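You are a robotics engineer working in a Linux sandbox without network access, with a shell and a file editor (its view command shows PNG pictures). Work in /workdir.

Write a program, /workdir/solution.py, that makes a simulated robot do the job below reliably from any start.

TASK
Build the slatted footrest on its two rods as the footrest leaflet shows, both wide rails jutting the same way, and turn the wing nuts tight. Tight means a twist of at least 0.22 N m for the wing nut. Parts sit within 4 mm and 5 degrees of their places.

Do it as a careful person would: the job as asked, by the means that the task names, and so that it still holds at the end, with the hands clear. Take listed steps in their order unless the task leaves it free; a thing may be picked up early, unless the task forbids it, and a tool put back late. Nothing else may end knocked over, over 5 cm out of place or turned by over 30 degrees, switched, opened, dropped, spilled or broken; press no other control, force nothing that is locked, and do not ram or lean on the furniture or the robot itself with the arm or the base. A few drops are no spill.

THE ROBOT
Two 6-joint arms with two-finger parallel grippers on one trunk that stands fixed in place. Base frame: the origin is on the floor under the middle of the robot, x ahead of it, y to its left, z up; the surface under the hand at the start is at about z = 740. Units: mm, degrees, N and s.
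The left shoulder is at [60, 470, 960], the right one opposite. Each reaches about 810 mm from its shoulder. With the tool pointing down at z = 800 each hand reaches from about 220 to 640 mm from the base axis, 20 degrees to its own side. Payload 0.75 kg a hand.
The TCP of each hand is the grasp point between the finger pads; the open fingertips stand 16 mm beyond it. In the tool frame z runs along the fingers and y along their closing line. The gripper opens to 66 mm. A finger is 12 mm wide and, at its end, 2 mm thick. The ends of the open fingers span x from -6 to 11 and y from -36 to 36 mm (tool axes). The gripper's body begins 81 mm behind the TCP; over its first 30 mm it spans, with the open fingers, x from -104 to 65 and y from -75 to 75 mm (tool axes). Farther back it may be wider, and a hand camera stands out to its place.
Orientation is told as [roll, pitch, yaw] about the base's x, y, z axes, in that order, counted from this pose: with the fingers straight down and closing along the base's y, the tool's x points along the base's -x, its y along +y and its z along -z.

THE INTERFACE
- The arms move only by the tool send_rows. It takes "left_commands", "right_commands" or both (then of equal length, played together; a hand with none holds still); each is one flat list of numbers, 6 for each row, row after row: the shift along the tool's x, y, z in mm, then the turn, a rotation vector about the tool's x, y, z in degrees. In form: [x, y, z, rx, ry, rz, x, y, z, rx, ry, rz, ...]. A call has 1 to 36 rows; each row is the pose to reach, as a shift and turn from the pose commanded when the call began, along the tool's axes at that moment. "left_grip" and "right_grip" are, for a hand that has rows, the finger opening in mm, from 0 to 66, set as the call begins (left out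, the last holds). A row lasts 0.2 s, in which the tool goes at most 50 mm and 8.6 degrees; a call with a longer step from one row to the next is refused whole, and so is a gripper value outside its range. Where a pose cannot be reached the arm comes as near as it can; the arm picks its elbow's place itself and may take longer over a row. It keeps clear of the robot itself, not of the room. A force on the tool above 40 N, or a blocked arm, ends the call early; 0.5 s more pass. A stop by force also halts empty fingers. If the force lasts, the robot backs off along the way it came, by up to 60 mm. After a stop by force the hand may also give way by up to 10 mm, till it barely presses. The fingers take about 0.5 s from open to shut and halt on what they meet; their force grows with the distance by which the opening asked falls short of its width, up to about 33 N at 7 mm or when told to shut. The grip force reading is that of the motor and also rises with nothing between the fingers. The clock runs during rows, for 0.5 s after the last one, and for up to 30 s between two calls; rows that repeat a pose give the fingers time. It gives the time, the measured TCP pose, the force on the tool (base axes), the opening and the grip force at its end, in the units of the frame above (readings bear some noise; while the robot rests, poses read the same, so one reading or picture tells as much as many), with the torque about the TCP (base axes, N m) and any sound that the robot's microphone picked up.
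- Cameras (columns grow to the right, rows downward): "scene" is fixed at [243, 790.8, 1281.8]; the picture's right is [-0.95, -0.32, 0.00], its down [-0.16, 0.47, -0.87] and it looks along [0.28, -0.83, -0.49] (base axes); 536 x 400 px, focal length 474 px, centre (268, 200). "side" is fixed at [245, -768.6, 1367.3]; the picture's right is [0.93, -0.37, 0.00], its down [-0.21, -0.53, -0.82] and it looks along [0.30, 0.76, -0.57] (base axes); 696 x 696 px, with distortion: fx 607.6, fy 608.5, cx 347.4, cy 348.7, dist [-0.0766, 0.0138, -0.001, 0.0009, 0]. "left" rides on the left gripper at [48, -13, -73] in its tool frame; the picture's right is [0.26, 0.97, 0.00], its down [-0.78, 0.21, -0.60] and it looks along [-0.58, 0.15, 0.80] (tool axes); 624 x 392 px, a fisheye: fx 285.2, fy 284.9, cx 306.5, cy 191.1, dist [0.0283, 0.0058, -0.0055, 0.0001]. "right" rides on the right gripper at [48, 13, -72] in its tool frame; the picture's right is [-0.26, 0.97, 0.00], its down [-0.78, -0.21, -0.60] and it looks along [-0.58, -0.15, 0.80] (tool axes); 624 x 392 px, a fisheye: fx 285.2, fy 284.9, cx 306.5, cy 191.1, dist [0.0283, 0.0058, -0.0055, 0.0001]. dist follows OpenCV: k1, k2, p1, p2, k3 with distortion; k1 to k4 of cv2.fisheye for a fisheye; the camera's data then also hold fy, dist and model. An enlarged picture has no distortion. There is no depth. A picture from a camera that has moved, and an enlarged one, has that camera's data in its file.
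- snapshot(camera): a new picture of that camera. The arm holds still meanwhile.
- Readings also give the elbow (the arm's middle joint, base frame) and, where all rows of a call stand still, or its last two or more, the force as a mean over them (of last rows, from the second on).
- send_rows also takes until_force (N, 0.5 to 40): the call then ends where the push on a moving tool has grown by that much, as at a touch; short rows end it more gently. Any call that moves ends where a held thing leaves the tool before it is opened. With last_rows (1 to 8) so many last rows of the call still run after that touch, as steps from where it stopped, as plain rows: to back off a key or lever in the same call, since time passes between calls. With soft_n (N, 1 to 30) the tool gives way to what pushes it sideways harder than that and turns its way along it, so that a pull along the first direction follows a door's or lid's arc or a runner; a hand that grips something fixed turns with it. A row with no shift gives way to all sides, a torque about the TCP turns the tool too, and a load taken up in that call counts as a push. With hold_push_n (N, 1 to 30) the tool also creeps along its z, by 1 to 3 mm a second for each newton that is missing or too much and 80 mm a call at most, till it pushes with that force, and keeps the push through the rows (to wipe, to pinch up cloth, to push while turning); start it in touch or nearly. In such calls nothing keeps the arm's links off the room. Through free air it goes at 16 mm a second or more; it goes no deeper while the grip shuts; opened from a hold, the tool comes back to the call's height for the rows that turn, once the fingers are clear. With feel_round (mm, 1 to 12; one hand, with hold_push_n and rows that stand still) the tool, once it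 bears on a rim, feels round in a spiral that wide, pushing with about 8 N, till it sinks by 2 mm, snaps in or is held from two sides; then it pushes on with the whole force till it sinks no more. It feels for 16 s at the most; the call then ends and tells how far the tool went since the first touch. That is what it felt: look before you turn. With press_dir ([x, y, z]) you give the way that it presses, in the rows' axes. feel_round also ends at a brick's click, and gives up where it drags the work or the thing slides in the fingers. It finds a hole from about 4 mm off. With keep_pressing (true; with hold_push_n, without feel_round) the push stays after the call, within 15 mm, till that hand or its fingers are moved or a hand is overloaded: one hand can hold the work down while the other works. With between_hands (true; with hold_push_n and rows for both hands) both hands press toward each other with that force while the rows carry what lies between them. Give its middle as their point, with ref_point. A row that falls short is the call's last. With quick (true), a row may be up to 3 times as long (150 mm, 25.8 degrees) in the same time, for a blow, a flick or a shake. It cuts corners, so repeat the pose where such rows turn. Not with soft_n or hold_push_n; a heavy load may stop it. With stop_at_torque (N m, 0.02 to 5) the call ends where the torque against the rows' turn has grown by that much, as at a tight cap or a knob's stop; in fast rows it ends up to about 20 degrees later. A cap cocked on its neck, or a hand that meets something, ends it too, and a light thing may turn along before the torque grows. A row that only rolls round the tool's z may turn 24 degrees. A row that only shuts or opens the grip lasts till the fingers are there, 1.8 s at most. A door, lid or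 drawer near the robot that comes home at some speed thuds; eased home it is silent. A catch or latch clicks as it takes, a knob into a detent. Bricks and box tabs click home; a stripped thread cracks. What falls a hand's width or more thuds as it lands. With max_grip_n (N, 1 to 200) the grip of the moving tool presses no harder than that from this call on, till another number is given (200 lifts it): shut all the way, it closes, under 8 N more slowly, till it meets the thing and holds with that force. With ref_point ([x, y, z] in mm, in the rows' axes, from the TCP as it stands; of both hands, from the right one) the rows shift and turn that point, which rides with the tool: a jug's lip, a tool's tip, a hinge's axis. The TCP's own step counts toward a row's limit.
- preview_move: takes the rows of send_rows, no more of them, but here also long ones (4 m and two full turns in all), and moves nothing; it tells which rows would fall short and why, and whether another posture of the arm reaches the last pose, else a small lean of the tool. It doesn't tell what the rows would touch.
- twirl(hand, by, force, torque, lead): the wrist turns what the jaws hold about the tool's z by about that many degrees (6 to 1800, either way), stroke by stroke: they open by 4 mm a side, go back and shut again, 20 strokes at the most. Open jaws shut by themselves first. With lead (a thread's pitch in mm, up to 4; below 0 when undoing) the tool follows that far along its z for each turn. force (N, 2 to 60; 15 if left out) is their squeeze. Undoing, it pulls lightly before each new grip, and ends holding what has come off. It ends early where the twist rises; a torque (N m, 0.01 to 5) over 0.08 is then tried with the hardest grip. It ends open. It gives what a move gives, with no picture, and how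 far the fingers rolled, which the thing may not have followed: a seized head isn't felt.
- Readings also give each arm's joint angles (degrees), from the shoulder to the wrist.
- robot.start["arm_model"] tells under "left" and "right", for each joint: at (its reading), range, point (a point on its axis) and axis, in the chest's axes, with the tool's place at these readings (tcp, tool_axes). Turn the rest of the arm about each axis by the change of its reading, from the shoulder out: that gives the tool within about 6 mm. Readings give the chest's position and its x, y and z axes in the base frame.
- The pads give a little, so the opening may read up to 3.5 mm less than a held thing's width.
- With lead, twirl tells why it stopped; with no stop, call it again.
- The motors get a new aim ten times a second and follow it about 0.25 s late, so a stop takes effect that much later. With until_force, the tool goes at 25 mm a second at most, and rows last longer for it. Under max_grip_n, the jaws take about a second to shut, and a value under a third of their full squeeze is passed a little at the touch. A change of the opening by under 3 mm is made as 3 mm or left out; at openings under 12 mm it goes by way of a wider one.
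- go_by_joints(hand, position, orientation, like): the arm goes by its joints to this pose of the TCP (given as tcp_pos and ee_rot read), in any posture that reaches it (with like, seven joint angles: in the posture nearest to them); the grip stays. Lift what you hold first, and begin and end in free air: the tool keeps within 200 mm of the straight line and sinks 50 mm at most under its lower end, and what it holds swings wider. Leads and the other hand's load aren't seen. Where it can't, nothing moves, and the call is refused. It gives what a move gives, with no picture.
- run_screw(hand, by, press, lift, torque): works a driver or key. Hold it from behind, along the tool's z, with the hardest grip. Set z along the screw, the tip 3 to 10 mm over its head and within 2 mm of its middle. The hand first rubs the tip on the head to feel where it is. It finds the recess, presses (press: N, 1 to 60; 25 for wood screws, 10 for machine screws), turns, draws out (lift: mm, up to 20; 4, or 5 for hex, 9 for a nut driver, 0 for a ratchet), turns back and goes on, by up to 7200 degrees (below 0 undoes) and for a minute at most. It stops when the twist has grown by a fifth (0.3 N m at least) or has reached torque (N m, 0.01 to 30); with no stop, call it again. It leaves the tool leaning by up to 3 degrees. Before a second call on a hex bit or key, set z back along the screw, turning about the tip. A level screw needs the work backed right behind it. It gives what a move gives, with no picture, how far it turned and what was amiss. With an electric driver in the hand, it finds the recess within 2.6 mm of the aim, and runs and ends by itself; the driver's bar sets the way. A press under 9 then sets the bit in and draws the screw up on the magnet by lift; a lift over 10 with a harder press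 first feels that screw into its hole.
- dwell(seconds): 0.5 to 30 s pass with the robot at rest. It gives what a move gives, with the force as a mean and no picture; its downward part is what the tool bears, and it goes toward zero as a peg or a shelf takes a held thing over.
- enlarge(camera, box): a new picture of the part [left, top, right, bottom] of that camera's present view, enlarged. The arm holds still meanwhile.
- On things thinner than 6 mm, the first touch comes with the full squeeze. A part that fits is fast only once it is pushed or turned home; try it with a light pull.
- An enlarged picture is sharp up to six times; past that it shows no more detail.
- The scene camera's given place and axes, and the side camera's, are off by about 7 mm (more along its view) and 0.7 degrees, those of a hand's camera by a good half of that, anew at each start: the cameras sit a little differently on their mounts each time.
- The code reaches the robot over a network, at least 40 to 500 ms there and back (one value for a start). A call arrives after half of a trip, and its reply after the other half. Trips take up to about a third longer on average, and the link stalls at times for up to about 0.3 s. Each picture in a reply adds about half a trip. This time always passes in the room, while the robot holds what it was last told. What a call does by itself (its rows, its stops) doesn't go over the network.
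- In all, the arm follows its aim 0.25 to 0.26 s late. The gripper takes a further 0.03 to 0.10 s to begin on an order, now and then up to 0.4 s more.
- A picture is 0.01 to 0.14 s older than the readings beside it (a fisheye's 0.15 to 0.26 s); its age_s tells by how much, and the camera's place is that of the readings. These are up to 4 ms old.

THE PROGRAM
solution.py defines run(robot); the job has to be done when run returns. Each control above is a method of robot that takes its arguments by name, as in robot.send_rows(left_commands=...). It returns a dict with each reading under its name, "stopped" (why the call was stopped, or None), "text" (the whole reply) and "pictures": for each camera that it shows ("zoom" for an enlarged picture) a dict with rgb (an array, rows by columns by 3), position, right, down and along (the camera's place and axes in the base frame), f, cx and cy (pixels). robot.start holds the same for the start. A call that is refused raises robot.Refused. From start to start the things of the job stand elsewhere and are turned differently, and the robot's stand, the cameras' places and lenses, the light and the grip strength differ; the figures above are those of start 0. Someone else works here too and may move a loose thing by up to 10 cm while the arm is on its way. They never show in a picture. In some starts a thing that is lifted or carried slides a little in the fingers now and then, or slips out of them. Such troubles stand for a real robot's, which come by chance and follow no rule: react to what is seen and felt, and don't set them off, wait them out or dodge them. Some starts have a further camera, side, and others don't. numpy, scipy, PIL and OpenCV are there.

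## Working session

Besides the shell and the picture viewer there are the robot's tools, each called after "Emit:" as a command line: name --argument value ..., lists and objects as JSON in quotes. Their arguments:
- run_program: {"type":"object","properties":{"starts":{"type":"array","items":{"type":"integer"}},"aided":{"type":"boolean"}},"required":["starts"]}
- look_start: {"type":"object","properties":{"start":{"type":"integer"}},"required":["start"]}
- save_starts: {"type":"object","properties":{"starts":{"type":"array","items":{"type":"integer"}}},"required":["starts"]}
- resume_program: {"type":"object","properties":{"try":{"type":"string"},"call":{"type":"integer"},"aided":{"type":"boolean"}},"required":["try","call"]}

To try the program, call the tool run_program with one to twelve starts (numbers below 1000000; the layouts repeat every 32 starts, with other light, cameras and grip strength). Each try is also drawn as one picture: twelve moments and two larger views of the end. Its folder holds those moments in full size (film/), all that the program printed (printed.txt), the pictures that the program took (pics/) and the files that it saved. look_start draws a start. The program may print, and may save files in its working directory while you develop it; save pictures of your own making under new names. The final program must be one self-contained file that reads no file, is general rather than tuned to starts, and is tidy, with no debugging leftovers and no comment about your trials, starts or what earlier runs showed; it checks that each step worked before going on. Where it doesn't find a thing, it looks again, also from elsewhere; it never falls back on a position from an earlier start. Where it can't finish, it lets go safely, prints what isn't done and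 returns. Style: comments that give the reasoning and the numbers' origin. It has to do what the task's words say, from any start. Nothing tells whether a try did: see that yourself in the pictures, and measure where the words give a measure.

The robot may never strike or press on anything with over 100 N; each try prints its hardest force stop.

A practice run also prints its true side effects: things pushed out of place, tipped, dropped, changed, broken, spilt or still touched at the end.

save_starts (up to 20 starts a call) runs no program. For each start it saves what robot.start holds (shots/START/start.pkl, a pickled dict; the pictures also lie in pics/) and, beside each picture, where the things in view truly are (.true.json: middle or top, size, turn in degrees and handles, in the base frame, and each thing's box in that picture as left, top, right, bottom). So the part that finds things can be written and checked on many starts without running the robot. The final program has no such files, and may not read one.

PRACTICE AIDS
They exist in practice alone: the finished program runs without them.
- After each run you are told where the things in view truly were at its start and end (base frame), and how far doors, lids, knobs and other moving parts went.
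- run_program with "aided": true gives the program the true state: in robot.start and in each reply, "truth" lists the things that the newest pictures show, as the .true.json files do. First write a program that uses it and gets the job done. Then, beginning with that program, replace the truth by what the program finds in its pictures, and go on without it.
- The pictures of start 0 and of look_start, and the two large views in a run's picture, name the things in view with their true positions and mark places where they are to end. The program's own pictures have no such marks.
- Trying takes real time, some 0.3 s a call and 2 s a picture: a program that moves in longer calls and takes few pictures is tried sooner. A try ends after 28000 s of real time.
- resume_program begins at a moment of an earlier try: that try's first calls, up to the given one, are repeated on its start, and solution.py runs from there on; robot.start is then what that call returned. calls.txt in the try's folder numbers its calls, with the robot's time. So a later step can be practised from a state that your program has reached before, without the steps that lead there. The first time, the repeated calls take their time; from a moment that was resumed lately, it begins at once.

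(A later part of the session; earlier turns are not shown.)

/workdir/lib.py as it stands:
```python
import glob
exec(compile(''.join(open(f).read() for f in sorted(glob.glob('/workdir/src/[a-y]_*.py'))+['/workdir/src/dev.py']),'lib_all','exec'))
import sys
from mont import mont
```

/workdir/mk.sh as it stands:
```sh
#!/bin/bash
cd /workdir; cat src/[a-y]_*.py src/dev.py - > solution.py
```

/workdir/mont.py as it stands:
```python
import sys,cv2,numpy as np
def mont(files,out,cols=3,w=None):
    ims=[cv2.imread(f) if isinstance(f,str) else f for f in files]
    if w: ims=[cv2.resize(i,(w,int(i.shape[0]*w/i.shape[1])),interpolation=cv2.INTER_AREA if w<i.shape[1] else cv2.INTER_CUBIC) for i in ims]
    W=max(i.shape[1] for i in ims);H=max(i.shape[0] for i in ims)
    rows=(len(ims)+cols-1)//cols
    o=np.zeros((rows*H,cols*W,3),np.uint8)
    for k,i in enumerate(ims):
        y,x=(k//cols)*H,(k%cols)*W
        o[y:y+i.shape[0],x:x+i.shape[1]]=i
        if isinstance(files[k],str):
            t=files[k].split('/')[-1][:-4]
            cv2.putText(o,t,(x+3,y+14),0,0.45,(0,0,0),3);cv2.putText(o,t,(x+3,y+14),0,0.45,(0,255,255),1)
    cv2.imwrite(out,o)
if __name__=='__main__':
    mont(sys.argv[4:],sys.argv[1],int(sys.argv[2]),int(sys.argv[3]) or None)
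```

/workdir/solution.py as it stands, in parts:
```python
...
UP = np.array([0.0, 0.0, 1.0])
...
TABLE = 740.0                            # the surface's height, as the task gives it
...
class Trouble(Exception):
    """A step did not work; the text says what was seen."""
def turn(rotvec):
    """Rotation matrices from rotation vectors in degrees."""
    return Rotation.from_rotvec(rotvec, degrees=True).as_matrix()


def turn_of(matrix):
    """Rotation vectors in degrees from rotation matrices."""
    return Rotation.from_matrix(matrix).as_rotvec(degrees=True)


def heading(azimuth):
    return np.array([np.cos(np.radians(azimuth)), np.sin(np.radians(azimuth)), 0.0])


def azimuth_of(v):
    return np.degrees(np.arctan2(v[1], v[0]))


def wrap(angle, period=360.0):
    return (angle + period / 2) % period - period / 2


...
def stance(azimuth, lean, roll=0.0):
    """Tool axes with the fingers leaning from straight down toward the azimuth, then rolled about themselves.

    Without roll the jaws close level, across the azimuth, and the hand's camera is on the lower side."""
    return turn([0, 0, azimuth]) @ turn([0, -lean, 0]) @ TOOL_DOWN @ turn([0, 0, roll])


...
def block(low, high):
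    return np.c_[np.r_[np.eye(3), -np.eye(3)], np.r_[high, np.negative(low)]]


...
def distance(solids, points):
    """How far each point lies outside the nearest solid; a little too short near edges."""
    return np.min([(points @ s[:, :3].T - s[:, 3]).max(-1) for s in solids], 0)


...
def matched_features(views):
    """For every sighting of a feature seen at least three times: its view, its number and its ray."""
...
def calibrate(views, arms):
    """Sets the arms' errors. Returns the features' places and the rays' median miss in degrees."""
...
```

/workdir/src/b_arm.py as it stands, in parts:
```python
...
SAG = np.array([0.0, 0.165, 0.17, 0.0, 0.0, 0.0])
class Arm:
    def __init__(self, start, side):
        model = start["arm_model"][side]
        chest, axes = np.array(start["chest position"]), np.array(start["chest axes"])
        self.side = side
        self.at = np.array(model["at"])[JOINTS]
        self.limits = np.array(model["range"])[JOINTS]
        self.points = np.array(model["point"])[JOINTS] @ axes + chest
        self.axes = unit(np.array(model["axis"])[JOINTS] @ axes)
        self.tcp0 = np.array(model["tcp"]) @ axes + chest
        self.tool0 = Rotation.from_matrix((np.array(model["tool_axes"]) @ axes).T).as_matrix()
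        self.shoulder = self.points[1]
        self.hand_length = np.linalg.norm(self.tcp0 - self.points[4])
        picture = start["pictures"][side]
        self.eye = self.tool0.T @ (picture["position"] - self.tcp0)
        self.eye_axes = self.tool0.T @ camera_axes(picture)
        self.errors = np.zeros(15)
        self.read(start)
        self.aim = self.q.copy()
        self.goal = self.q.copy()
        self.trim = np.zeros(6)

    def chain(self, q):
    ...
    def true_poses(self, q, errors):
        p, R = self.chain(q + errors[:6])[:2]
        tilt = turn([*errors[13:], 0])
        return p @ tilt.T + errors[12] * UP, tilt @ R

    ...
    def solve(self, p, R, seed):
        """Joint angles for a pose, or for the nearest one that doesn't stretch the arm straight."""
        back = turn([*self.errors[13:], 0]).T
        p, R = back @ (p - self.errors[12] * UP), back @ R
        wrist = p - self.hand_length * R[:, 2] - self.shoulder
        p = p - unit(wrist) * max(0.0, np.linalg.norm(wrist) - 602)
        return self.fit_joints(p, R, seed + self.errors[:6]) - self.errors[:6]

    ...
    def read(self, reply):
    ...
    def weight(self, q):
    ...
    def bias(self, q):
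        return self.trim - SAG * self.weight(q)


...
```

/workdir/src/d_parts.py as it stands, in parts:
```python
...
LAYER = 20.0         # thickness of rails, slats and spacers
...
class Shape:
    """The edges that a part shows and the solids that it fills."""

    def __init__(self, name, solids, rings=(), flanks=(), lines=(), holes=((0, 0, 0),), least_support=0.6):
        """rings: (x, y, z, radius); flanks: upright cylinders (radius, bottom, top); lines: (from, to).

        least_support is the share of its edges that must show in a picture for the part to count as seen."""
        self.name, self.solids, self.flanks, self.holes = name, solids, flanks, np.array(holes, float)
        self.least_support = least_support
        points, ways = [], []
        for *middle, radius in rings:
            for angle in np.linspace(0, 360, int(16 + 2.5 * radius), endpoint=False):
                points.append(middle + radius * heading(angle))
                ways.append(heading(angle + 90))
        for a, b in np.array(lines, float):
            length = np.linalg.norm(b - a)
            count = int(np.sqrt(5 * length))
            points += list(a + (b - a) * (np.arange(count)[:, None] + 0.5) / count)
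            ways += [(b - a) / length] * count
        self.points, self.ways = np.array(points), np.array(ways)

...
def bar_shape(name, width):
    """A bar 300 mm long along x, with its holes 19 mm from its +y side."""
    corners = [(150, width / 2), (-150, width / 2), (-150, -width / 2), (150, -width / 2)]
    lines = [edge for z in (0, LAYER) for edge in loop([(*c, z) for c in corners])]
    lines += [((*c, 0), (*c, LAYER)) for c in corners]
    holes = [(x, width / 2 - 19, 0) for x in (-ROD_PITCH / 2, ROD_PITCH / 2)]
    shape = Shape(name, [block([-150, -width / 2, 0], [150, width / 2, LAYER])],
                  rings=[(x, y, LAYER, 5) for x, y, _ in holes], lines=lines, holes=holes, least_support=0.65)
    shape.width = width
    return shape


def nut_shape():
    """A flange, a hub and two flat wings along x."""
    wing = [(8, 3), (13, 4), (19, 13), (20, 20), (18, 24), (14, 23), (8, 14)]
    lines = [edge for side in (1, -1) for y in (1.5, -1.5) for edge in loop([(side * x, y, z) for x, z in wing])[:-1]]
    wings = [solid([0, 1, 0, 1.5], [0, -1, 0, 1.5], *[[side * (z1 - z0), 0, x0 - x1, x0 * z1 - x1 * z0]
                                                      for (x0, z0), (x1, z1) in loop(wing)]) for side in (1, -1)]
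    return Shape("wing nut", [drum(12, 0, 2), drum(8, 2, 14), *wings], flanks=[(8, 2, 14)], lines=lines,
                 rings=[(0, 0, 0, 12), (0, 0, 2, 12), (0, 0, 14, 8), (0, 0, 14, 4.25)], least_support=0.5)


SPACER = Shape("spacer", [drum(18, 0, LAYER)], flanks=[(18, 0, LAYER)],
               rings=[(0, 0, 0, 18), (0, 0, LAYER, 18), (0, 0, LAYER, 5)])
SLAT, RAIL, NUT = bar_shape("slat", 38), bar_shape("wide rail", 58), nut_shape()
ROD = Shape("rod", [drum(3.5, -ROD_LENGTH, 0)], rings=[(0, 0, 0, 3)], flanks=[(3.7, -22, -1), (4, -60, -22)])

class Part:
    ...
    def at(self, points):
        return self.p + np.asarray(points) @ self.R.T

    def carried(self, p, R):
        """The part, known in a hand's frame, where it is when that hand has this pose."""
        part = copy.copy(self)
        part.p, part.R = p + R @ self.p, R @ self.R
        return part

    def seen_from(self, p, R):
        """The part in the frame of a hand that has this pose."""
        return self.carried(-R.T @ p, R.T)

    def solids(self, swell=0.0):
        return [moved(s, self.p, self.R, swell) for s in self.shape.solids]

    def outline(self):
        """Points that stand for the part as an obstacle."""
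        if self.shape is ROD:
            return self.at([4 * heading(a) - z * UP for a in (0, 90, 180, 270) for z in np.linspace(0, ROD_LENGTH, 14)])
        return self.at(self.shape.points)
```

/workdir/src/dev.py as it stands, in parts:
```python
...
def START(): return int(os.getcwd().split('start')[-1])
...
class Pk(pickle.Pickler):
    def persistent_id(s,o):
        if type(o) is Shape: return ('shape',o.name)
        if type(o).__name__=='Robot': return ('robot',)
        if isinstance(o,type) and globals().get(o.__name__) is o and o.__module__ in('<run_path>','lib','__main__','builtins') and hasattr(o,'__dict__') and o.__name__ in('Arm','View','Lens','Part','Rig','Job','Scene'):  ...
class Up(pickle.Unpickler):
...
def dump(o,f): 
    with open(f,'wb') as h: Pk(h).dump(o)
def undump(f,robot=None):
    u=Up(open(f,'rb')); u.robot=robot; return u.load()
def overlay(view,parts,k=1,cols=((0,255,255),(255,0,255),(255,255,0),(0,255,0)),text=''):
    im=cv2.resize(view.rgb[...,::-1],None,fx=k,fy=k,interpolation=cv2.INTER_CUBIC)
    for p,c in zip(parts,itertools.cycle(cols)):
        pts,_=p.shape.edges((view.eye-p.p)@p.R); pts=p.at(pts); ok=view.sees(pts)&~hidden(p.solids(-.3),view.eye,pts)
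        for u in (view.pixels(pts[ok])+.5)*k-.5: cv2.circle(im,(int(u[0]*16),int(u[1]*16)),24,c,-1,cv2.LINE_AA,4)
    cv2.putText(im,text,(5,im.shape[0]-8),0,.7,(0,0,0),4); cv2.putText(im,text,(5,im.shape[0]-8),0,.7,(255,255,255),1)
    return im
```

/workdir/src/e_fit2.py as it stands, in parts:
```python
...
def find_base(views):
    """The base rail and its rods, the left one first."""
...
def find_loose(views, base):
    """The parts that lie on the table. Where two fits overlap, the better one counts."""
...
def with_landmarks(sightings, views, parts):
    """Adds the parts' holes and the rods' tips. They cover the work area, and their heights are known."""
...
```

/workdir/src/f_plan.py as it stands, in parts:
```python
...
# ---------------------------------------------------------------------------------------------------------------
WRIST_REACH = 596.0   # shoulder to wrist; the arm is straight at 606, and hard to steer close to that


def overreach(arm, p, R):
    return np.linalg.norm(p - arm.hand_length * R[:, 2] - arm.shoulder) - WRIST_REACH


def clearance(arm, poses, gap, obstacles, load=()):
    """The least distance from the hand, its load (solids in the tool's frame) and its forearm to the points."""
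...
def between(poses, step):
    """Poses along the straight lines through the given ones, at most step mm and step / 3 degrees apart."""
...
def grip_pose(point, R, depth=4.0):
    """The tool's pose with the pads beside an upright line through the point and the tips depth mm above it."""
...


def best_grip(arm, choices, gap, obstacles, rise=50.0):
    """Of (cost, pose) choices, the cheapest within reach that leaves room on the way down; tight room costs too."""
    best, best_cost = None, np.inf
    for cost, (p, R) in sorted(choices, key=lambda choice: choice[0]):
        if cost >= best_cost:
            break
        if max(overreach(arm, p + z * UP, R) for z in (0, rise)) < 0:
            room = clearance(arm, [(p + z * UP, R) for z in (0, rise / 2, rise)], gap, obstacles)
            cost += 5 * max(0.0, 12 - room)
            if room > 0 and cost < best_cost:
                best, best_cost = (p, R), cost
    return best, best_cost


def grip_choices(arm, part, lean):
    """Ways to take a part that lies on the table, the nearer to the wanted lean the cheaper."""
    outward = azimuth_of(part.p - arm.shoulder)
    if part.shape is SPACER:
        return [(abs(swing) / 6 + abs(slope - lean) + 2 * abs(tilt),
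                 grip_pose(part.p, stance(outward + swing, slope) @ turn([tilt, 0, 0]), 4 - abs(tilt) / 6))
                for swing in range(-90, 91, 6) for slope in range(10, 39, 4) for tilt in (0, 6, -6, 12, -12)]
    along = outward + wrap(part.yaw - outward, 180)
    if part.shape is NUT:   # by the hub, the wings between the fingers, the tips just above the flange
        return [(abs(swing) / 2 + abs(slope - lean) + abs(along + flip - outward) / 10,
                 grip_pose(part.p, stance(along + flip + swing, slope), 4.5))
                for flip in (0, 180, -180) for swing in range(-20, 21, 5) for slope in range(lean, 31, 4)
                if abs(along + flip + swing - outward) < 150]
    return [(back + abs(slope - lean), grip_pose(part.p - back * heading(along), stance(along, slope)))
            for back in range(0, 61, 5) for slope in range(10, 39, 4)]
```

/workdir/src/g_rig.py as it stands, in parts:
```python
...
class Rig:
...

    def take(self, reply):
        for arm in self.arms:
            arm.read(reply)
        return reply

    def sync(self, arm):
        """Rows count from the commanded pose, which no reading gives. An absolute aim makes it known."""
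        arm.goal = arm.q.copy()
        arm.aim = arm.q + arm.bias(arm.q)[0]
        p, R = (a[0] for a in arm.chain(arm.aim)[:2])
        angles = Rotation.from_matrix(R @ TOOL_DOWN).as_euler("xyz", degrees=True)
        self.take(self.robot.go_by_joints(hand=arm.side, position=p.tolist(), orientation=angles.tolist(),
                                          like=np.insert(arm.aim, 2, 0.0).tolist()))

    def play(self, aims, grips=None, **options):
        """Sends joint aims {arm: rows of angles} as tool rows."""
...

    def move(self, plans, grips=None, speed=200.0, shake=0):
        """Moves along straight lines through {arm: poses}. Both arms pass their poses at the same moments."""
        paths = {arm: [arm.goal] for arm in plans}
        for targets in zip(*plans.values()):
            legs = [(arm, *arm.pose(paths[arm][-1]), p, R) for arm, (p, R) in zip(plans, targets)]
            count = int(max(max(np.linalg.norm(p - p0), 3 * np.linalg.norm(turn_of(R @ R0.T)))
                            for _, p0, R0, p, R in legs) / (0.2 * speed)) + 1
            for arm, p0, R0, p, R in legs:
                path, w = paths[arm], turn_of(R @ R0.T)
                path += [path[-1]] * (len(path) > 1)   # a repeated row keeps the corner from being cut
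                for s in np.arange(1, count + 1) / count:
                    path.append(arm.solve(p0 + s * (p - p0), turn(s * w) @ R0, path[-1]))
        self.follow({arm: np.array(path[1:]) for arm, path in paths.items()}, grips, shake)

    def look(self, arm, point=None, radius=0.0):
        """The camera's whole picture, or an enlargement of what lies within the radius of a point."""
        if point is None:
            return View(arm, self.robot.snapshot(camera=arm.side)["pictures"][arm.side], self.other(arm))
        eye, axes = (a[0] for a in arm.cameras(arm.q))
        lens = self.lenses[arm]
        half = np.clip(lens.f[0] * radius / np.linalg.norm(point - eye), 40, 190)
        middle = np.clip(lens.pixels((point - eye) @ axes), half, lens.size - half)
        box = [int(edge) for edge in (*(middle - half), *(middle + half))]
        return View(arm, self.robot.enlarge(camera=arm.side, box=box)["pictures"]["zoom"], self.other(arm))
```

```bash
cd /workdir && python3 - <<'EOF'
s=open('src/b_arm.py').read()
s=s.replace("        self.trim = np.zeros(6)\n","").replace("return self.trim - SAG * self.weight(q)","return -SAG * self.weight(q)")
open('src/b_arm.py','w').write(s)

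s=open('src/d_parts.py').read()
s=s.replace('''    def __init__(self, name, solids, rings=(), flanks=(), lines=(), holes=((0, 0, 0),), least_support=0.6):
        """rings: (x, y, z, radius); flanks: upright cylinders (radius, bottom, top); lines: (from, to).

        least_support is the share of its edges that must show in a picture for the part to count as seen."""
        self.name, self.solids, self.flanks, self.holes = name, solids, flanks, np.array(holes, float)
        self.least_support = least_support
''','''    def __init__(self, name, width, solids, rings=(), flanks=(), lines=(), holes=((0, 0, 0),), least_support=0.6):
        """rings: (x, y, z, radius); flanks: upright cylinders (radius, bottom, top); lines: (from, to).

        width is taken where the jaws hold the part. least_support is the share of its edges that must show in a
        picture for the part to count as seen."""
        self.name, self.width, self.solids, self.flanks = name, width, solids, flanks
        self.holes, self.least_support = np.array(holes, float), least_support
        self.is_bar = len(holes) == 2
''')
s=s.replace('''    shape = Shape(name, [block([-150, -width / 2, 0], [150, width / 2, LAYER])],
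                  rings=[(x, y, LAYER, 5) for x, y, _ in holes], lines=lines, holes=holes, least_support=0.65)
    shape.width = width
    return shape
''','''    return Shape(name, width, [block([-150, -width / 2, 0], [150, width / 2, LAYER])],
                 rings=[(x, y, LAYER, 5) for x, y, _ in holes], lines=lines, holes=holes, least_support=0.65)
''')
s=s.replace('Shape("wing nut", [drum','Shape("wing nut", 16, [drum').replace('Shape("spacer", [drum','Shape("spacer", 36, [drum').replace('Shape("rod", [drum','Shape("rod", 8, [drum')
s=s.replace('''    def carried(self, p, R):''','''    def hole_near(self, point):
        """The lower end of the hole that is nearest to the point, in the part's frame."""
        return self.shape.holes[np.linalg.norm(self.at(self.shape.holes) - point, axis=1).argmin()]

    def carried(self, p, R):''')
open('src/d_parts.py','w').write(s)

s=open('src/f_plan.py').read()
s=s.replace('''def overreach(''','''def raised(pose, height):
    return pose[0] + height * UP, pose[1]


def facing(R):
    """The azimuth toward which a hand leans: the one that stance() was given."""
    return azimuth_of(-R[:, 0])


def overreach(''',1)
s+='''

def end_grip_choices(bar, hole):
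    """For two hands: each holds the bar 22 mm outside its hole and leans inward, so its camera sees hole and rod."""
    inward = -np.sign(hole[0]) * bar.R[:, 0]
    return [(abs(slope - 26), grip_pose(bar.at([hole[0], 0, 0]) - 22 * inward, stance(azimuth_of(inward), slope)))
            for slope in (22, 26, 30)]
'''
open('src/f_plan.py','w').write(s)

s=open('src/g_rig.py').read()
a=s.index('    def move(self'); b=s.index('    def look(self')
s=s[:a]+'''    def paths(self, plans, speed):
        """Joint rows along straight lines through {arm: poses}. Both arms pass their poses at the same moments."""
        paths = {arm: [arm.goal] for arm in plans}
        for targets in zip(*plans.values()):
            legs = [(arm, *arm.pose(paths[arm][-1]), p, R) for arm, (p, R) in zip(plans, targets)]
            count = int(max(max(np.linalg.norm(p - p0), 3 * np.linalg.norm(turn_of(R @ R0.T)))
                            for _, p0, R0, p, R in legs) / (0.2 * speed)) + 1
            for arm, p0, R0, p, R in legs:
                path, w = paths[arm], turn_of(R @ R0.T)
                path += [path[-1]] * (len(path) > 1)   # a repeated row keeps the corner from being cut
                for s in np.arange(1, count + 1) / count:
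                    path.append(arm.solve(p0 + s * (p - p0), turn(s * w) @ R0, path[-1]))
        return {arm: np.array(path[1:]) for arm, path in paths.items()}

    def move(self, plans, grips=None, speed=200.0, shake=0):
        self.follow(self.paths(plans, speed), grips, shake)

    def grip(self, grips, force=200):
        self.play({arm: arm.aim[None] for arm in grips}, grips, max_grip_n=force)

'''+s[b:]
s=s.replace("def take(self, reply)","def note(self, reply)").replace("self.take(","self.note(")
open('src/g_rig.py','w').write(s)
EOF
cat > src/h_job.py <<'EOF'


# ---------------------------------------------------------------------------------------------------------------
# Handling the parts on the table
# ---------------------------------------------------------------------------------------------------------------
# x, y, z, azimuth, lean and roll of the left hand; the right one mirrors it. The poses cover the work area from
# above the rods, and swing every joint far enough for its offset to show.
SURVEY = [(330, 300, 1000, -20, -15, 0), (450, 330, 960, -15, -20, 0), (450, 200, 960, -35, -10, 0),
          (540, 190, 960, -30, 20, 0), (560, 200, 960, -30, 25, 75), (580, 250, 960, -25, 30, 150),
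          (480, 250, 1050, -25, 0, 100), (380, 190, 960, -75, 15, 0), (420, 300, 960, 20, 10, 0),
          (480, 300, 960, -20, 0, -75), (520, 330, 960, -20, 10, -150), (330, 220, 960, -40, -10, -40)]
PARKED = (330, 380, 960, -20, 10, 0)
HOVER = 45.0   # the hand looks at a part from this height; the fingertips then pass over everything that lies flat


def mirrored(arm, x, y, z, azimuth, lean, roll):
    side = np.sign(arm.shoulder[1])
    return np.array([x, side * y, z], float), stance(side * azimuth, lean, side * roll)


def opening_for(shape):
    """Enough to clear the part by some millimetres on each side, and no more, since neighbours may lie close."""
    return min(66.0, shape.width + (12 if shape.is_bar else 16))


class Bench(Rig):
    """The robot together with what it knows of the things on the table."""

    def __init__(self, robot):
        super().__init__(robot)
        self.base, self.rods, self.clutter = None, {}, np.zeros((0, 3))
        self.loose, self.mounted, self.loads = [], [], {}

    def survey(self, poses):
        views = []
        for pose in poses:
            self.move({arm: [mirrored(arm, *pose)] for arm in self.arms}, {arm: 12 for arm in self.arms})
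            views += [self.look(arm) for arm in self.arms]
        self.move({arm: [mirrored(arm, *PARKED)] for arm in self.arms})
        return views

    def find_all(self, views):
        found = find_base(views)
        if found is None:
            raise Trouble("the rail with the two rods was not found")
        self.base, self.rods = found[0], dict(zip(self.arms, found[1]))
        self.loose = find_loose(views, self.base)

    def get_bearings(self):
        """Calibrates the arms and finds everything."""
        for arm in self.arms:
            self.sync(arm)
        views = self.survey(SURVEY)
        sightings = matched_features(views)
        calibrate(views, self.arms, sightings, (80, 40, 20, 10, 5, 3, 2, 2))
        self.find_all(views)
        points, miss = calibrate(views, self.arms, with_landmarks(sightings, views, self.parts()), (5, 3, 2))
        self.find_all(views)
        # Whatever else stands up from the table, the leaflet above all, is known only by its features.
        foreign = distance([s for part in self.parts() for s in part.solids()], points) > 15
        self.clutter = points[foreign & (points[:, 2] > TABLE + 6)]

    def parts(self, but=None):
        return [part for part in (self.base, *self.rods.values(), *self.loose, *self.mounted) if part is not but]

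    def obstacles(self, but=None):
        return np.concatenate([self.clutter, *(part.outline() for part in self.parts(but))])

    def covers(self, but=None):
        return [s for part in self.parts(but) for s in part.solids()]

    def travel(self, arm, pose, opening=None, shake=0):
        """Up, across and down. Takes the shortest way that leaves 30 mm of room, so loads are carried low."""
        start, obstacles = arm.pose(arm.goal), self.obstacles()
        load = self.loads[arm].solids() if arm in self.loads else ()
        middle = (start[0] + pose[0]) / 2
        outward = turn([0, 0, azimuth_of(middle - arm.shoulder) - facing(pose[1])]) @ pose[1]
        vias = [[]] + [[(middle - back * heading(0), outward)] for back in (0, 80, 160) if middle[0] - back > 280]
        lowest = max(start[0][2], pose[0][2])
        routes = []
        for height, via in itertools.product([lowest, *np.arange(lowest + 35, 990, 35)], vias):
            route = [start] + [raised(corner, height - corner[0][2]) for corner in (start, *via, pose)] + [pose]
            route = [b for a, b in zip(route, route[1:]) if np.linalg.norm(b[0] - a[0]) > 2 or b is pose]
            routes.append((len(between([start] + route, 10)), route))
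        best, best_cost = None, np.inf
        for cost, route in sorted(routes, key=lambda entry: entry[0]):
            if cost >= best_cost:
                break
            rooms = [clearance(arm, [step], max(arm.gap, opening or 0), obstacles, load)
                     for step in between([start] + route, 20)]
            cost += (np.clip(30 - np.array(rooms), 0, None) ** 2).sum() / 20
            if cost < best_cost and min(rooms) > 2:
                path = self.paths({arm: route}, 200)
                if ((path[arm] > arm.limits[:, 0]) & (path[arm] < arm.limits[:, 1])).all():
                    best, best_cost = path, cost
        if best is None:
            raise Trouble(f"no free way for the {arm.side} arm")
        self.follow(best, opening and {arm: opening}, shake)

    def park(self, arm):
        self.travel(arm, mirrored(arm, *PARKED))

    def plan_grips(self, arms, part, lean=0):
        """Poses {arm: pose} for taking the part, and their cost; infinite where there is no room."""
        obstacles, poses, total = self.obstacles(part), {}, 0.0
        for arm in arms:
            choices = (grip_choices(arm, part, lean) if len(arms) == 1
                       else end_grip_choices(part, part.hole_near(arm.shoulder)))
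            poses[arm], cost = best_grip(arm, choices, opening_for(part.shape), obstacles)
            total += cost
        return poses, total

    def look_before_gripping(self, arm, part, pose):
        """The part as the hand's own camera finds it; measured so, the calibration's errors drop out."""
        shape = part.shape
        pivot = part.hole_near(pose[0] + 40 * heading(facing(pose[1]))) + (12 if shape is NUT else LAYER) * UP
        view = self.look(arm) if shape.is_bar else self.look(arm, part.at(pivot), 45)
        fit = Fit(view, part, [5, 5, 2, 0, 0, {NUT: 4, SPACER: 0}.get(shape, 1)], pivot, covers=self.covers(part))
        # A bar that was pushed along itself still fits with its long edges; only its hole tells.
        hole = Fit(view, fit.part, [0.5, 0.5, 0.5, 0, 0, 0], pivot, 8) if shape.is_bar else fit
        log('hover', shape.name, fit.support, hole.support, fit.point - part.at(pivot), view, fit.part)
        if min(fit.support, hole.support + 0.2 * shape.is_bar) < shape.least_support:
            raise Trouble(f"the {shape.name} is not where it was seen")
        return fit.part

    def pick(self, arms, part, lean=0):
        poses, cost = self.plan_grips(arms, part, lean)
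        if cost == np.inf:
            raise Trouble(f"no room for the fingers round the {part.shape.name}")
        for arm in arms:
            self.travel(arm, raised(poses[arm], HOVER), opening_for(part.shape))
        seen = {arm: self.look_before_gripping(arm, part, poses[arm]) for arm in arms}
        for arm, (p, R) in poses.items():
            change = seen[arm].R @ part.R.T
            poses[arm] = seen[arm].p + change @ (p - part.p), change @ R
        self.move({arm: [raised(pose, 30)] for arm, pose in poses.items()}, shake=8)
        self.move({arm: [pose] for arm, pose in poses.items()}, speed=40)
        log('down', [arm.pose()[0] - poses[arm][0] for arm in arms])
        self.grip({arm: 0 for arm in arms})
        log('shut', [(arm.gap, arm.pose()[0] - poses[arm][0]) for arm in arms])
        for arm in arms:
            if not -5 < arm.gap - part.shape.width < 2:   # the pads give by up to 3.5 mm
                raise Trouble(f"the jaws shut to {arm.gap} mm on the {part.shape.name}")
            self.loads[arm] = seen[arm].seen_from(*arm.pose())
            self.loads[arm].p[1] *= part.shape.is_bar   # the jaws have drawn a small part to their middle
        self.loose.remove(part)
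        self.move({arm: [raised(pose, HOVER)] for arm, pose in poses.items()}, speed=80)
        for arm in arms:
            self.check_load(arm)

    def check_load(self, arm, view=None):
        """Measures how the part sits in the hand."""
        load = self.loads[arm]
        p, R = arm.pose()
        pivot = (np.array([0, 0, 5.0]) - load.p) @ load.R * (1, 0, 0) * load.shape.is_bar + 10 * UP
        if view is None:
            view = self.look(arm) if load.shape.is_bar else self.look(arm, load.carried(p, R).at(pivot), 35)
        pose = view.tools[arm]
        fit = Fit(view, load.carried(*pose), [3, 3, 3, 3, 3, {NUT: 6, SPACER: 0}.get(load.shape, 2)], pivot)
        log('load', load.shape.name, fit.support, fit.point - load.carried(*pose).at(pivot),
            turn_of(fit.part.R @ load.carried(*pose).R.T), 'up', fit.part.R[:, 2], view, fit.part)
        if fit.support < load.shape.least_support - 0.1:
            raise Trouble(f"the {load.shape.name} does not sit in the {arm.side} hand as it should")
        self.loads[arm] = fit.part.seen_from(*pose)

    def holding(self, arm, part):
        """The pose in which the hand has its load where the given part is."""
        R = part.R @ self.loads[arm].R.T
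        return part.p - R @ self.loads[arm].p, R

    def free_spot(self, arm, takers, lean):
        """Where to lay the load so that the takers can get it: near the middle, between the robot and the rail."""
        load, obstacles = self.loads[arm], self.obstacles()
        shape = load.shape
        if shape is SPACER:
            yaws = [azimuth_of([380, 0, 0] - arm.shoulder) - facing(load.R.T)]
        else:
            yaws = [self.base.yaw] if shape is RAIL else [self.base.yaw + flip - 90 * (shape is NUT) for flip in (0, 180)]
        spots = [Part(shape, [x, y, TABLE], yaw)
                 for x in range(290, 471, 15) for y in range(-120, 81, 20) for yaw in yaws]
        for spot in sorted(spots, key=lambda spot: np.hypot(spot.p[0] - 380, spot.p[1])):
            p, R = self.holding(arm, spot)
            if (abs(wrap(facing(R) - azimuth_of(p - arm.shoulder))) < 160
                    and distance(spot.solids(), obstacles).min() > 25
                    and best_grip(arm, [(0, (p, R))], opening_for(shape), obstacles)[1] == 0
                    and self.plan_grips(takers, spot, lean)[1] < 25):
                return spot
        raise Trouble(f"no free spot for the {shape.name}")

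    def lay_down(self, arm, spot):
        self.travel(arm, raised(self.holding(arm, spot), HOVER - 10))
        self.check_load(arm)
        pose = self.holding(arm, spot)
        self.move({arm: [raised(pose, -3)]}, speed=40)   # a little deeper, so that the table is sure to bear it
        part = self.loads.pop(arm).carried(*arm.pose())
        log('laid', part.p - spot.p, part.R[:, 2])
        self.loose.append(Part(part.shape, [*part.p[:2], TABLE], part.yaw))
        self.grip({arm: opening_for(part.shape)})
        self.move({arm: [raised(pose, HOVER)]}, speed=100)
        return self.loose[-1]
EOF
cat >> src/dev.py <<'EOF'
CALLS=[0]; TRUTH=[None]; NLOG=[0]; CLOCK=[0]
class Robot:
    def __init__(s,r): s.r=r; s.start=r.start; s.Refused=r.Refused
    def __getattr__(s,n):
        f=getattr(s.r,n)
        def g(**k):
            o=f(**k); CALLS[0]+=1
            if o.get('truth'): TRUTH[0]=o['truth']
            if 'clock' in o: CLOCK[0]=o['clock']
            return o
        return g
def log(tag,*a):
    view=[x for x in a if isinstance(x,View)]; parts=[x for x in a if isinstance(x,Part)]
    t=' '.join(('%.2f'%x if isinstance(x,float) else str(x).replace('array','')) for x in a if not isinstance(x,(View,Part)))
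    with open('log.txt','a') as f: print(CALLS[0],'%.0fs'%CLOCK[0],tag,t,file=f)
    if view: cv2.imwrite('L%04d_%s.jpg'%(CALLS[0],tag),overlay(view[0],parts,text=tag+' '+t[:40]))
def checkpoint(job,name):
    dump((job,CALLS[0]),'ck_%s.pkl'%name); log('CHECKPOINT',name)
def restore(robot,run,name):
    job,CALLS[0]=undump(glob.glob(f'/workdir/runs/{run}_start{START()}/ck_{name}.pkl')[0],robot); return job
EOF
sed -i "s/in('Arm','View','Lens','Part','Rig','Job','Scene')/in('Arm','View','Lens','Part','Rig','Job','Bench')/" src/dev.py
cat > /tmp/r1.py <<'EOF'
def run(robot):
    m=Bench(Robot(robot)); L,R=m.arms
    m.get_bearings(); log('found',[(p.shape.name,p.p.round()) for p in m.parts()],len(m.clutter)); checkpoint(m,'survey')
    try:
        sp=[p for p in m.loose if p.shape is SPACER]
        part=max(sp,key=lambda p:m.plan_grips([L],p,30)[1])
        m.pick([L],part,30); q=m.lay_down(L,m.free_spot(L,[R],30)); m.park(L); m.pick([R],q,30)
        part=max([p for p in m.loose if p.shape is SPACER],key=lambda p:m.plan_grips([L],p,30)[1]); m.pick([L],part,30)
        checkpoint(m,'spacers')
    except Trouble as t: print('Trouble',t); log('Trouble',str(t))
EOF
./mk.sh < /tmp/r1.py; python3 -c "import ast;ast.parse(open('solution.py').read())"
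cat > t8.py <<'EOF'
from lib import *
def log(*a): pass
for f in sorted(glob.glob('runs/017*/data.pkl'))[:3]:
    m,views,cloud,close,res=undump(f); b=Bench.__new__(Bench); b.__dict__.update(m.__dict__); b.mounted=[]; b.loads={}
    b.find_all(views); b.clutter=cloud[cloud[:,2]>770]; L,R=b.arms
    def follow(paths,grips=None,shake=0):
        for a,p in paths.items():
            a.goal=a.q=p[-1]; P=a.true_poses(p,a.errors)[0]; print('    path',len(p),'max z',P[:,2].max().round(),'end',P[-1].round(),p[-1].round())
    b.follow=follow
    for part in list(b.loose):
        t=time.time(); a=R if part.shape.is_bar else L; lean={SPACER:30,NUT:6}.get(part.shape,22)
        poses,c=b.plan_grips([a],part,lean); print(part.shape.name,part.p.round(),round(c)); b.travel(a,raised(poses[a],HOVER),50)
        b.loose.remove(part); b.loads[a]=part.seen_from(*poses[a]); spot=b.free_spot(a,[L,R] if a is R else [R],14 if part.shape is NUT else 30)
        b.travel(a,raised(b.holding(a,spot),35)); del b.loads[a]; print('   spot',spot.p,round(spot.yaw),round(time.time()-t,1)); b.park(a); b.loose.append(part)
EOF
python3 t8.py 2>&1 | head -70
```

```text
wide rail [ 597. -362.  739.] 0
Traceback (most recent call last):
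  File "/workdir/t8.py", line 12, in <module>
    poses,c=b.plan_grips([a],part,lean); print(part.shape.name,part.p.round(),round(c)); b.travel(a,raised(poses[a],HOVER),50)
                                                                                         ~~~~~~~~^^^^^^^^^^^^^^^^^^^^^^^^^^^^^
  File "lib_all", line 984, in travel
  File "lib_all", line 125, in pose
  File "lib_all", line 121, in true_poses
  File "lib_all", line 22, in turn
  File "scipy/spatial/transform/_rotation.pyx", line 1280, in scipy.spatial.transform._rotation.Rotation.from_rotvec
ValueError: Expected `rot_vec` to have shape (3,) or (N, 3), got (1,)
```

```bash
cd /workdir && sed -i 's/^    b.find_all(views)/    for a in b.arms: a.errors=np.zeros(15)\n    calibrate(views,b.arms,matched_features(views),(80,20,5,2))\n    b.find_all(views)/' t8.py && python3 t8.py 2>&1 | head -70
```

```text
wide rail [ 597. -361.  740.] 0
Traceback (most recent call last):
  File "/workdir/t8.py", line 14, in <module>
    poses,c=b.plan_grips([a],part,lean); print(part.shape.name,part.p.round(),round(c)); b.travel(a,raised(poses[a],HOVER),50)
                                                                                         ~~~~~~~~^^^^^^^^^^^^^^^^^^^^^^^^^^^^^
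  File "lib_all", line 1007, in travel
lib.Trouble: no free way for the right arm
```

```bash
cd /workdir && cat > /tmp/d.py <<'EOF'
import sys; sys.path.insert(0,'/workdir')
from lib import *
m,views,cloud,close,res=undump('runs/017_start0/data.pkl'); b=Bench.__new__(Bench); b.__dict__.update(m.__dict__); b.mounted=[]; b.loads={}
for a in b.arms: a.errors=np.r_[a.errors,0,0,0][:15]
b.find_all(views); b.clutter=cloud[cloud[:,2]>770]; L,R=b.arms
part=b.loose[0]; poses,c=b.plan_grips([R],part,22); print(poses,R.goal,R.pose(R.goal))
route=[raised(poses[R],45)]
print([round(clearance(R,[s],50,b.obstacles())) for s in between([R.pose(R.goal)]+route,20)])
print(b.paths({R:route},200))
EOF
python3 /tmp/d.py
```

```text
{<lib.Arm object at 0x7f0310640190>: (array([ 596.18, -362.44,  761.83]), array([[-0.93, -0.03,  0.37],
       [-0.03,  1.  ,  0.01],
       [-0.37,  0.  , -0.93]]))} [ 31.66  97.75 -91.87   1.66 175.49  29.32] (array([ 330., -300.,  960.]), array([[-1., -0.,  0.],
       [-0.,  1., -0.],
       [-0., -0., -1.]]))
[100, 100, 100, 100, 100, 100, 100, 100, 88, 76, 67, 59, 51, 41, 33, 26]
{<lib.Arm object at 0x7f0310640190>: array([[ 28.35, 101.01, -90.81,  -4.46, 168.67,  19.77],
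       [ 25.35, 104.  , -89.15,  -5.36, 161.4 ,  15.82],
       [ 22.63, 106.66, -86.9 ,  -5.25, 153.79,  13.21],
       [ 20.16, 108.93, -84.03,  -4.85, 145.91,  11.19],
       [ 17.92, 110.75, -80.51,  -4.38, 137.81,   9.49],
       [ 15.87, 112.08, -76.32,  -3.89, 129.5 ,   8.  ],
       [ 14.01, 112.87, -71.39,  -3.42, 121.  ,   6.67],
       [ 12.31, 113.06, -65.65,  -2.98, 112.27,   5.47]])}
```

```bash
cd /workdir && sed -i 's/^    b.follow=follow/    b.follow=follow\n    for a in b.arms: a.goal=a.q=a.at.copy()/' t8.py && python3 t8.py 2>&1 | head -70
```

```text
wide rail [ 597. -361.  740.] 0
    path 18 max z 1045.0 end [ 596. -361.  808.] [12. 37. 88. -6. 35. 13.]
    path 19 max z 843.0 end [305.  -1. 798.] [ 57.  36.  92.  22.  36. -50.]
   spot [305.   0. 740.] 90 0.2
    path 18 max z 960.0 end [ 330. -380.  960.] [ 17. -17. 128.   2.  60.  -6.]
slat [ 520. -173.  740.] 0
    path 13 max z 960.0 end [ 519. -172.  808.] [ 37.  39.  84. -20.  43.  51.]
    path 17 max z 948.0 end [380.  -1. 798.] [ 50.  43.  78.  22.  44. -55.]
   spot [380.   0. 740.] 90 0.4
    path 18 max z 960.0 end [ 330. -380.  960.] [ 17. -17. 128.   2.  60.  -6.]
spacer [682. 260. 740.] 0
    path 15 max z 984.0 end [680. 261. 808.] [19. 53. 59.  0. 39.  2.]
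    path 21 max z 948.0 end [379.   2. 798.] [56. 38. 90.  0. 22.  2.]
   spot [380.   0. 740.] -37 0.8
    path 18 max z 960.0 end [330. 380. 960.] [ 19. -17. 128.   1.  60.   1.]
spacer [545. 330. 740.] 0
    path 11 max z 960.0 end [543. 330. 807.] [ 16.  28. 108.  -1.  15.   3.]
    path 15 max z 842.0 end [379.   2. 798.] [56. 38. 90.  0. 22.  2.]
   spot [380.   0. 740.] -40 0.3
    path 18 max z 960.0 end [330. 380. 960.] [ 19. -17. 128.   1.  60.   1.]
spacer [668. 350. 740.] 0
    path 14 max z 960.0 end [666. 351. 808.] [11. 45. 74. -0. 32.  2.]
    path 19 max z 843.0 end [379.   2. 798.] [56. 38. 90.  0. 22.  2.]
   spot [380.   0. 740.] -45 0.4
    path 18 max z 960.0 end [330. 380. 960.] [ 19. -17. 128.   1.  60.   1.]
spacer [654. 168. 740.] 3
    path 15 max z 960.0 end [653. 170. 807.] [ 24.  57.  50.  15.  46. -27.]
    path 19 max z 947.0 end [379.   2. 798.] [56. 38. 90.  0. 22.  2.]
   spot [380.   0. 740.] -11 1.0
    path 18 max z 960.0 end [330. 380. 960.] [ 19. -17. 128.   1.  60.   1.]
spacer [541. 261. 740.] 2
    path 12 max z 960.0 end [539. 261. 807.] [ 26.  31. 102. -23.  20.  37.]
    path 13 max z 842.0 end [379.   2. 798.] [56. 38. 90.  0. 22.  2.]
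   spot [380.   0. 740.] -44 0.3
    path 18 max z 960.0 end [330. 380. 960.] [ 19. -17. 128.   1.  60.   1.]
spacer [460. 211. 740.] 0
    path 11 max z 960.0 end [458. 212. 807.] [ 33.  25. 115.  -1.  12.   3.]
    path 8 max z 807.0 end [379.   2. 798.] [56. 38. 90.  0. 22.  2.]
   spot [380.   0. 740.] -23 0.2
    path 18 max z 960.0 end [330. 380. 960.] [ 19. -17. 128.   1.  60.   1.]
slat [ 682. -244.  740.] 10
    path 15 max z 960.0 end [ 681. -244.  808.] [21. 63. 37. -6. 60. 18.]
    path 21 max z 948.0 end [320.  -1. 798.] [ 56.  38.  89.  22.  38. -52.]
   spot [320.   0. 740.] 90 0.5
    path 18 max z 960.0 end [ 330. -380.  960.] [ 17. -17. 128.   2.  60.  -6.]
wing nut [352. 212. 739.] 2
    path 10 max z 960.0 end [353. 210. 806.] [ 41.  21. 115.   3.  40. -19.]
    path 12 max z 806.0 end [378.   0. 797.] [  54.   59.   43.    5.   82. -125.]
   spot [380.   0. 740.] 0 0.1
    path 21 max z 960.0 end [330. 380. 960.] [ 19. -17. 128.   1.  60.   1.]
wing nut [471. 358. 739.] 7
    path 11 max z 960.0 end [471. 356. 807.] [ 13.  27. 103.   8.  50. -79.]
    path 15 max z 842.0 end [378.   0. 797.] [  54.   59.   43.    5.   82. -125.]
   spot [380.   0. 740.] 0 0.1
    path 21 max z 960.0 end [330. 380. 960.] [ 19. -17. 128.   1.  60.   1.]
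spacer [642. 245. 738.] 0
    path 22 max z 970.0 end [640. 246. 806.] [21. 46. 73.  4. 29.  5.]
    path 19 max z 946.0 end [379.   2. 798.] [56. 38. 91.  3. 19.  5.]
   spot [380.   0. 740.] -35 0.7
    path 18 max z 960.0 end [330. 380. 960.] [ 18. -18. 128.   4.  57.   3.]
spacer [498. 351. 739.] 0
    path 10 max z 960.0 end [495. 352. 807.] [ 15.  21. 121.   4.   6.   4.]
    path 15 max z 842.0 end [379.   2. 798.] [56. 38. 91.  3. 19.  5.]
   spot [380.   0. 740.] -41 0.2
    path 18 max z 960.0 end [330. 380. 960.] [ 18. -18. 128.   4.  57.   3.]
spacer [604. 326. 738.] 0
    path 12 max z 960.0 end [601. 326. 806.] [15. 36. 93.  4. 19.  4.]
    path 15 max z 841.0 end [379.   2. 798.] [56. 38. 91.  3. 19.  5.]
   spot [380.   0. 740.] -41 0.3
    path 18 max z 960.0 end [330. 380. 960.] [ 18. -18. 128.   4.  57.   3.]
```

```bash
cd /workdir && python3 - <<'EOF'
s=open('src/f_plan.py').read()
s=s.replace('''            cost += 5 * max(0.0, 12 - room)
            if room > 0 and cost < best_cost:
''','''            cost += 5 * max(0.0, 12 - room)
            if room > 0 and cost < best_cost:
                cost += max(0.0, 20 - arm.solve(p, R, arm.at)[4])   # a straight wrist loses a degree of freedom
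            if room > 0 and cost < best_cost:
''')
s=s.replace('''def raised(''','''STAND = np.array([[170, y, z] for y in range(-600, 601, 20) for z in (750, 780, 810, 840)])   # the robot's own front


def raised(''',1).replace('''close to that


STAND''','''close to that
STAND''')
open('src/f_plan.py','w').write(s)
s=open('src/h_job.py').read()
s=s.replace("np.concatenate([self.clutter, *(","np.concatenate([STAND, self.clutter, *(")
s=s.replace('''        vias = [[]] + [[(middle - back * heading(0), outward)] for back in (0, 80, 160) if middle[0] - back > 280]
''','''        vias = [[]] + [[(np.array([x, y, middle[2]]), R)] for x in (middle[0], 400, 340)
                       for y, R in ((middle[1], outward), (start[0][1], start[1]))]
''')
s=s.replace('''            routes.append((len(between([start] + route, 10)), route))
''','''            routes.append((len(between([start] + route, 10)) + (height - lowest) / 5 * bool(load), route))
''')
s=s.replace('''        for spot in sorted(spots, key=lambda spot: np.hypot(spot.p[0] - 380, spot.p[1])):
            p, R = self.holding(arm, spot)
            if (abs(wrap(facing(R) - azimuth_of(p - arm.shoulder))) < 160
                    and distance(spot.solids(), obstacles).min() > 25
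                    and best_grip(arm, [(0, (p, R))], opening_for(shape), obstacles)[1] == 0
''','''
        def twist(spot):
            p, R = self.holding(arm, spot)
            return abs(wrap(facing(R) - azimuth_of(p - arm.shoulder)))

        for spot in sorted(spots, key=lambda spot: np.hypot(spot.p[0] - 400, spot.p[1]) + twist(spot) / 2):
            if (twist(spot) < 160 and distance(spot.solids(), obstacles).min() > 25
                    and best_grip(arm, [(0, self.holding(arm, spot))], opening_for(shape), obstacles)[1] < 8
''')
open('src/h_job.py','w').write(s)
EOF
python3 t8.py 2>&1 | grep -v "330. -*380" | head -48; ./mk.sh < /tmp/r1.py
```

```text
wide rail [ 597. -361.  740.] 0
    path 18 max z 1045.0 end [ 596. -361.  808.] [12. 37. 88. -6. 35. 13.]
    path 19 max z 843.0 end [305.  -1. 798.] [ 57.  36.  92.  22.  36. -50.]
   spot [305.   0. 740.] 90 0.3
slat [ 520. -173.  740.] 0
    path 13 max z 960.0 end [ 519. -172.  808.] [ 37.  39.  84. -20.  43.  51.]
    path 15 max z 808.0 end [395.  -1. 798.] [ 49.  45.  74.  22.  46. -56.]
   spot [395.   0. 740.] 90 0.4
spacer [682. 260. 740.] 0
    path 15 max z 984.0 end [680. 261. 808.] [19. 53. 59.  0. 39.  2.]
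    path 18 max z 843.0 end [394.   2. 798.] [54. 40. 88.  2. 24. -1.]
   spot [395.   0. 740.] -37 0.5
spacer [545. 330. 740.] 4
    path 11 max z 960.0 end [543. 329. 807.] [ 22.  30. 105. -38.  24.  64.]
    path 13 max z 807.0 end [394.   2. 798.] [54. 40. 88.  2. 24. -1.]
   spot [395.   0. 740.] -64 0.4
spacer [668. 350. 740.] 0
    path 14 max z 960.0 end [666. 351. 808.] [11. 45. 74. -0. 32.  2.]
    path 19 max z 843.0 end [394.   2. 798.] [54. 40. 88.  2. 24. -1.]
   spot [395.   0. 740.] -45 0.5
spacer [654. 168. 740.] 3
    path 15 max z 960.0 end [653. 170. 807.] [ 24.  57.  50.  15.  46. -27.]
    path 18 max z 947.0 end [394.   2. 798.] [54. 40. 88.  2. 24. -1.]
   spot [395.   0. 740.] -11 1.5
spacer [541. 261. 740.] 4
    path 12 max z 960.0 end [539. 261. 807.] [ 29.  32. 100. -35.  26.  60.]
    path 11 max z 807.0 end [394.   2. 798.] [54. 40. 88.  2. 24. -1.]
   spot [395.   0. 740.] -56 0.3
spacer [460. 211. 740.] 5
    path 11 max z 960.0 end [459. 213. 807.] [ 26.  27. 111.  45.  26. -74.]
    path 8 max z 807.0 end [394.   2. 798.] [54. 40. 88.  2. 24. -1.]
   spot [395.   0. 740.] 7 0.3
slat [ 682. -244.  740.] 10
    path 15 max z 960.0 end [ 681. -244.  808.] [21. 63. 37. -6. 60. 18.]
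    path 21 max z 843.0 end [320.  -1. 798.] [ 56.  38.  89.  22.  38. -52.]
   spot [320.   0. 740.] 90 0.4
wing nut [352. 212. 739.] 2
    path 10 max z 960.0 end [353. 210. 806.] [ 41.  21. 115.   3.  40. -19.]
    path 8 max z 806.0 end [397.  -0. 797.] [56. 55. 52. -5. 71. 60.]
   spot [395.   0. 740.] 180 0.1
wing nut [471. 358. 739.] 7
    path 11 max z 960.0 end [471. 356. 807.] [ 13.  27. 103.   8.  50. -79.]
    path 13 max z 807.0 end [397.  -0. 797.] [56. 55. 52. -5. 71. 60.]
   spot [395.   0. 740.] 180 0.2
spacer [642. 245. 738.] 0
    path 22 max z 970.0 end [640. 246. 806.] [21. 46. 73.  4. 29.  5.]
    path 17 max z 841.0 end [394.   2. 798.] [54. 39. 89.  5. 20.  2.]
   spot [395.   0. 740.] -35 0.5
```

```bash
cd /workdir && sed -i 's|return \[(abs(swing) / 6 + abs(slope - lean) + 2 \* abs(tilt),|return [(abs(swing) / 4 + abs(slope - lean) / 2 + 2 * abs(tilt),|' src/f_plan.py && ./mk.sh < /tmp/r1.py
```

```text
(no output)
```

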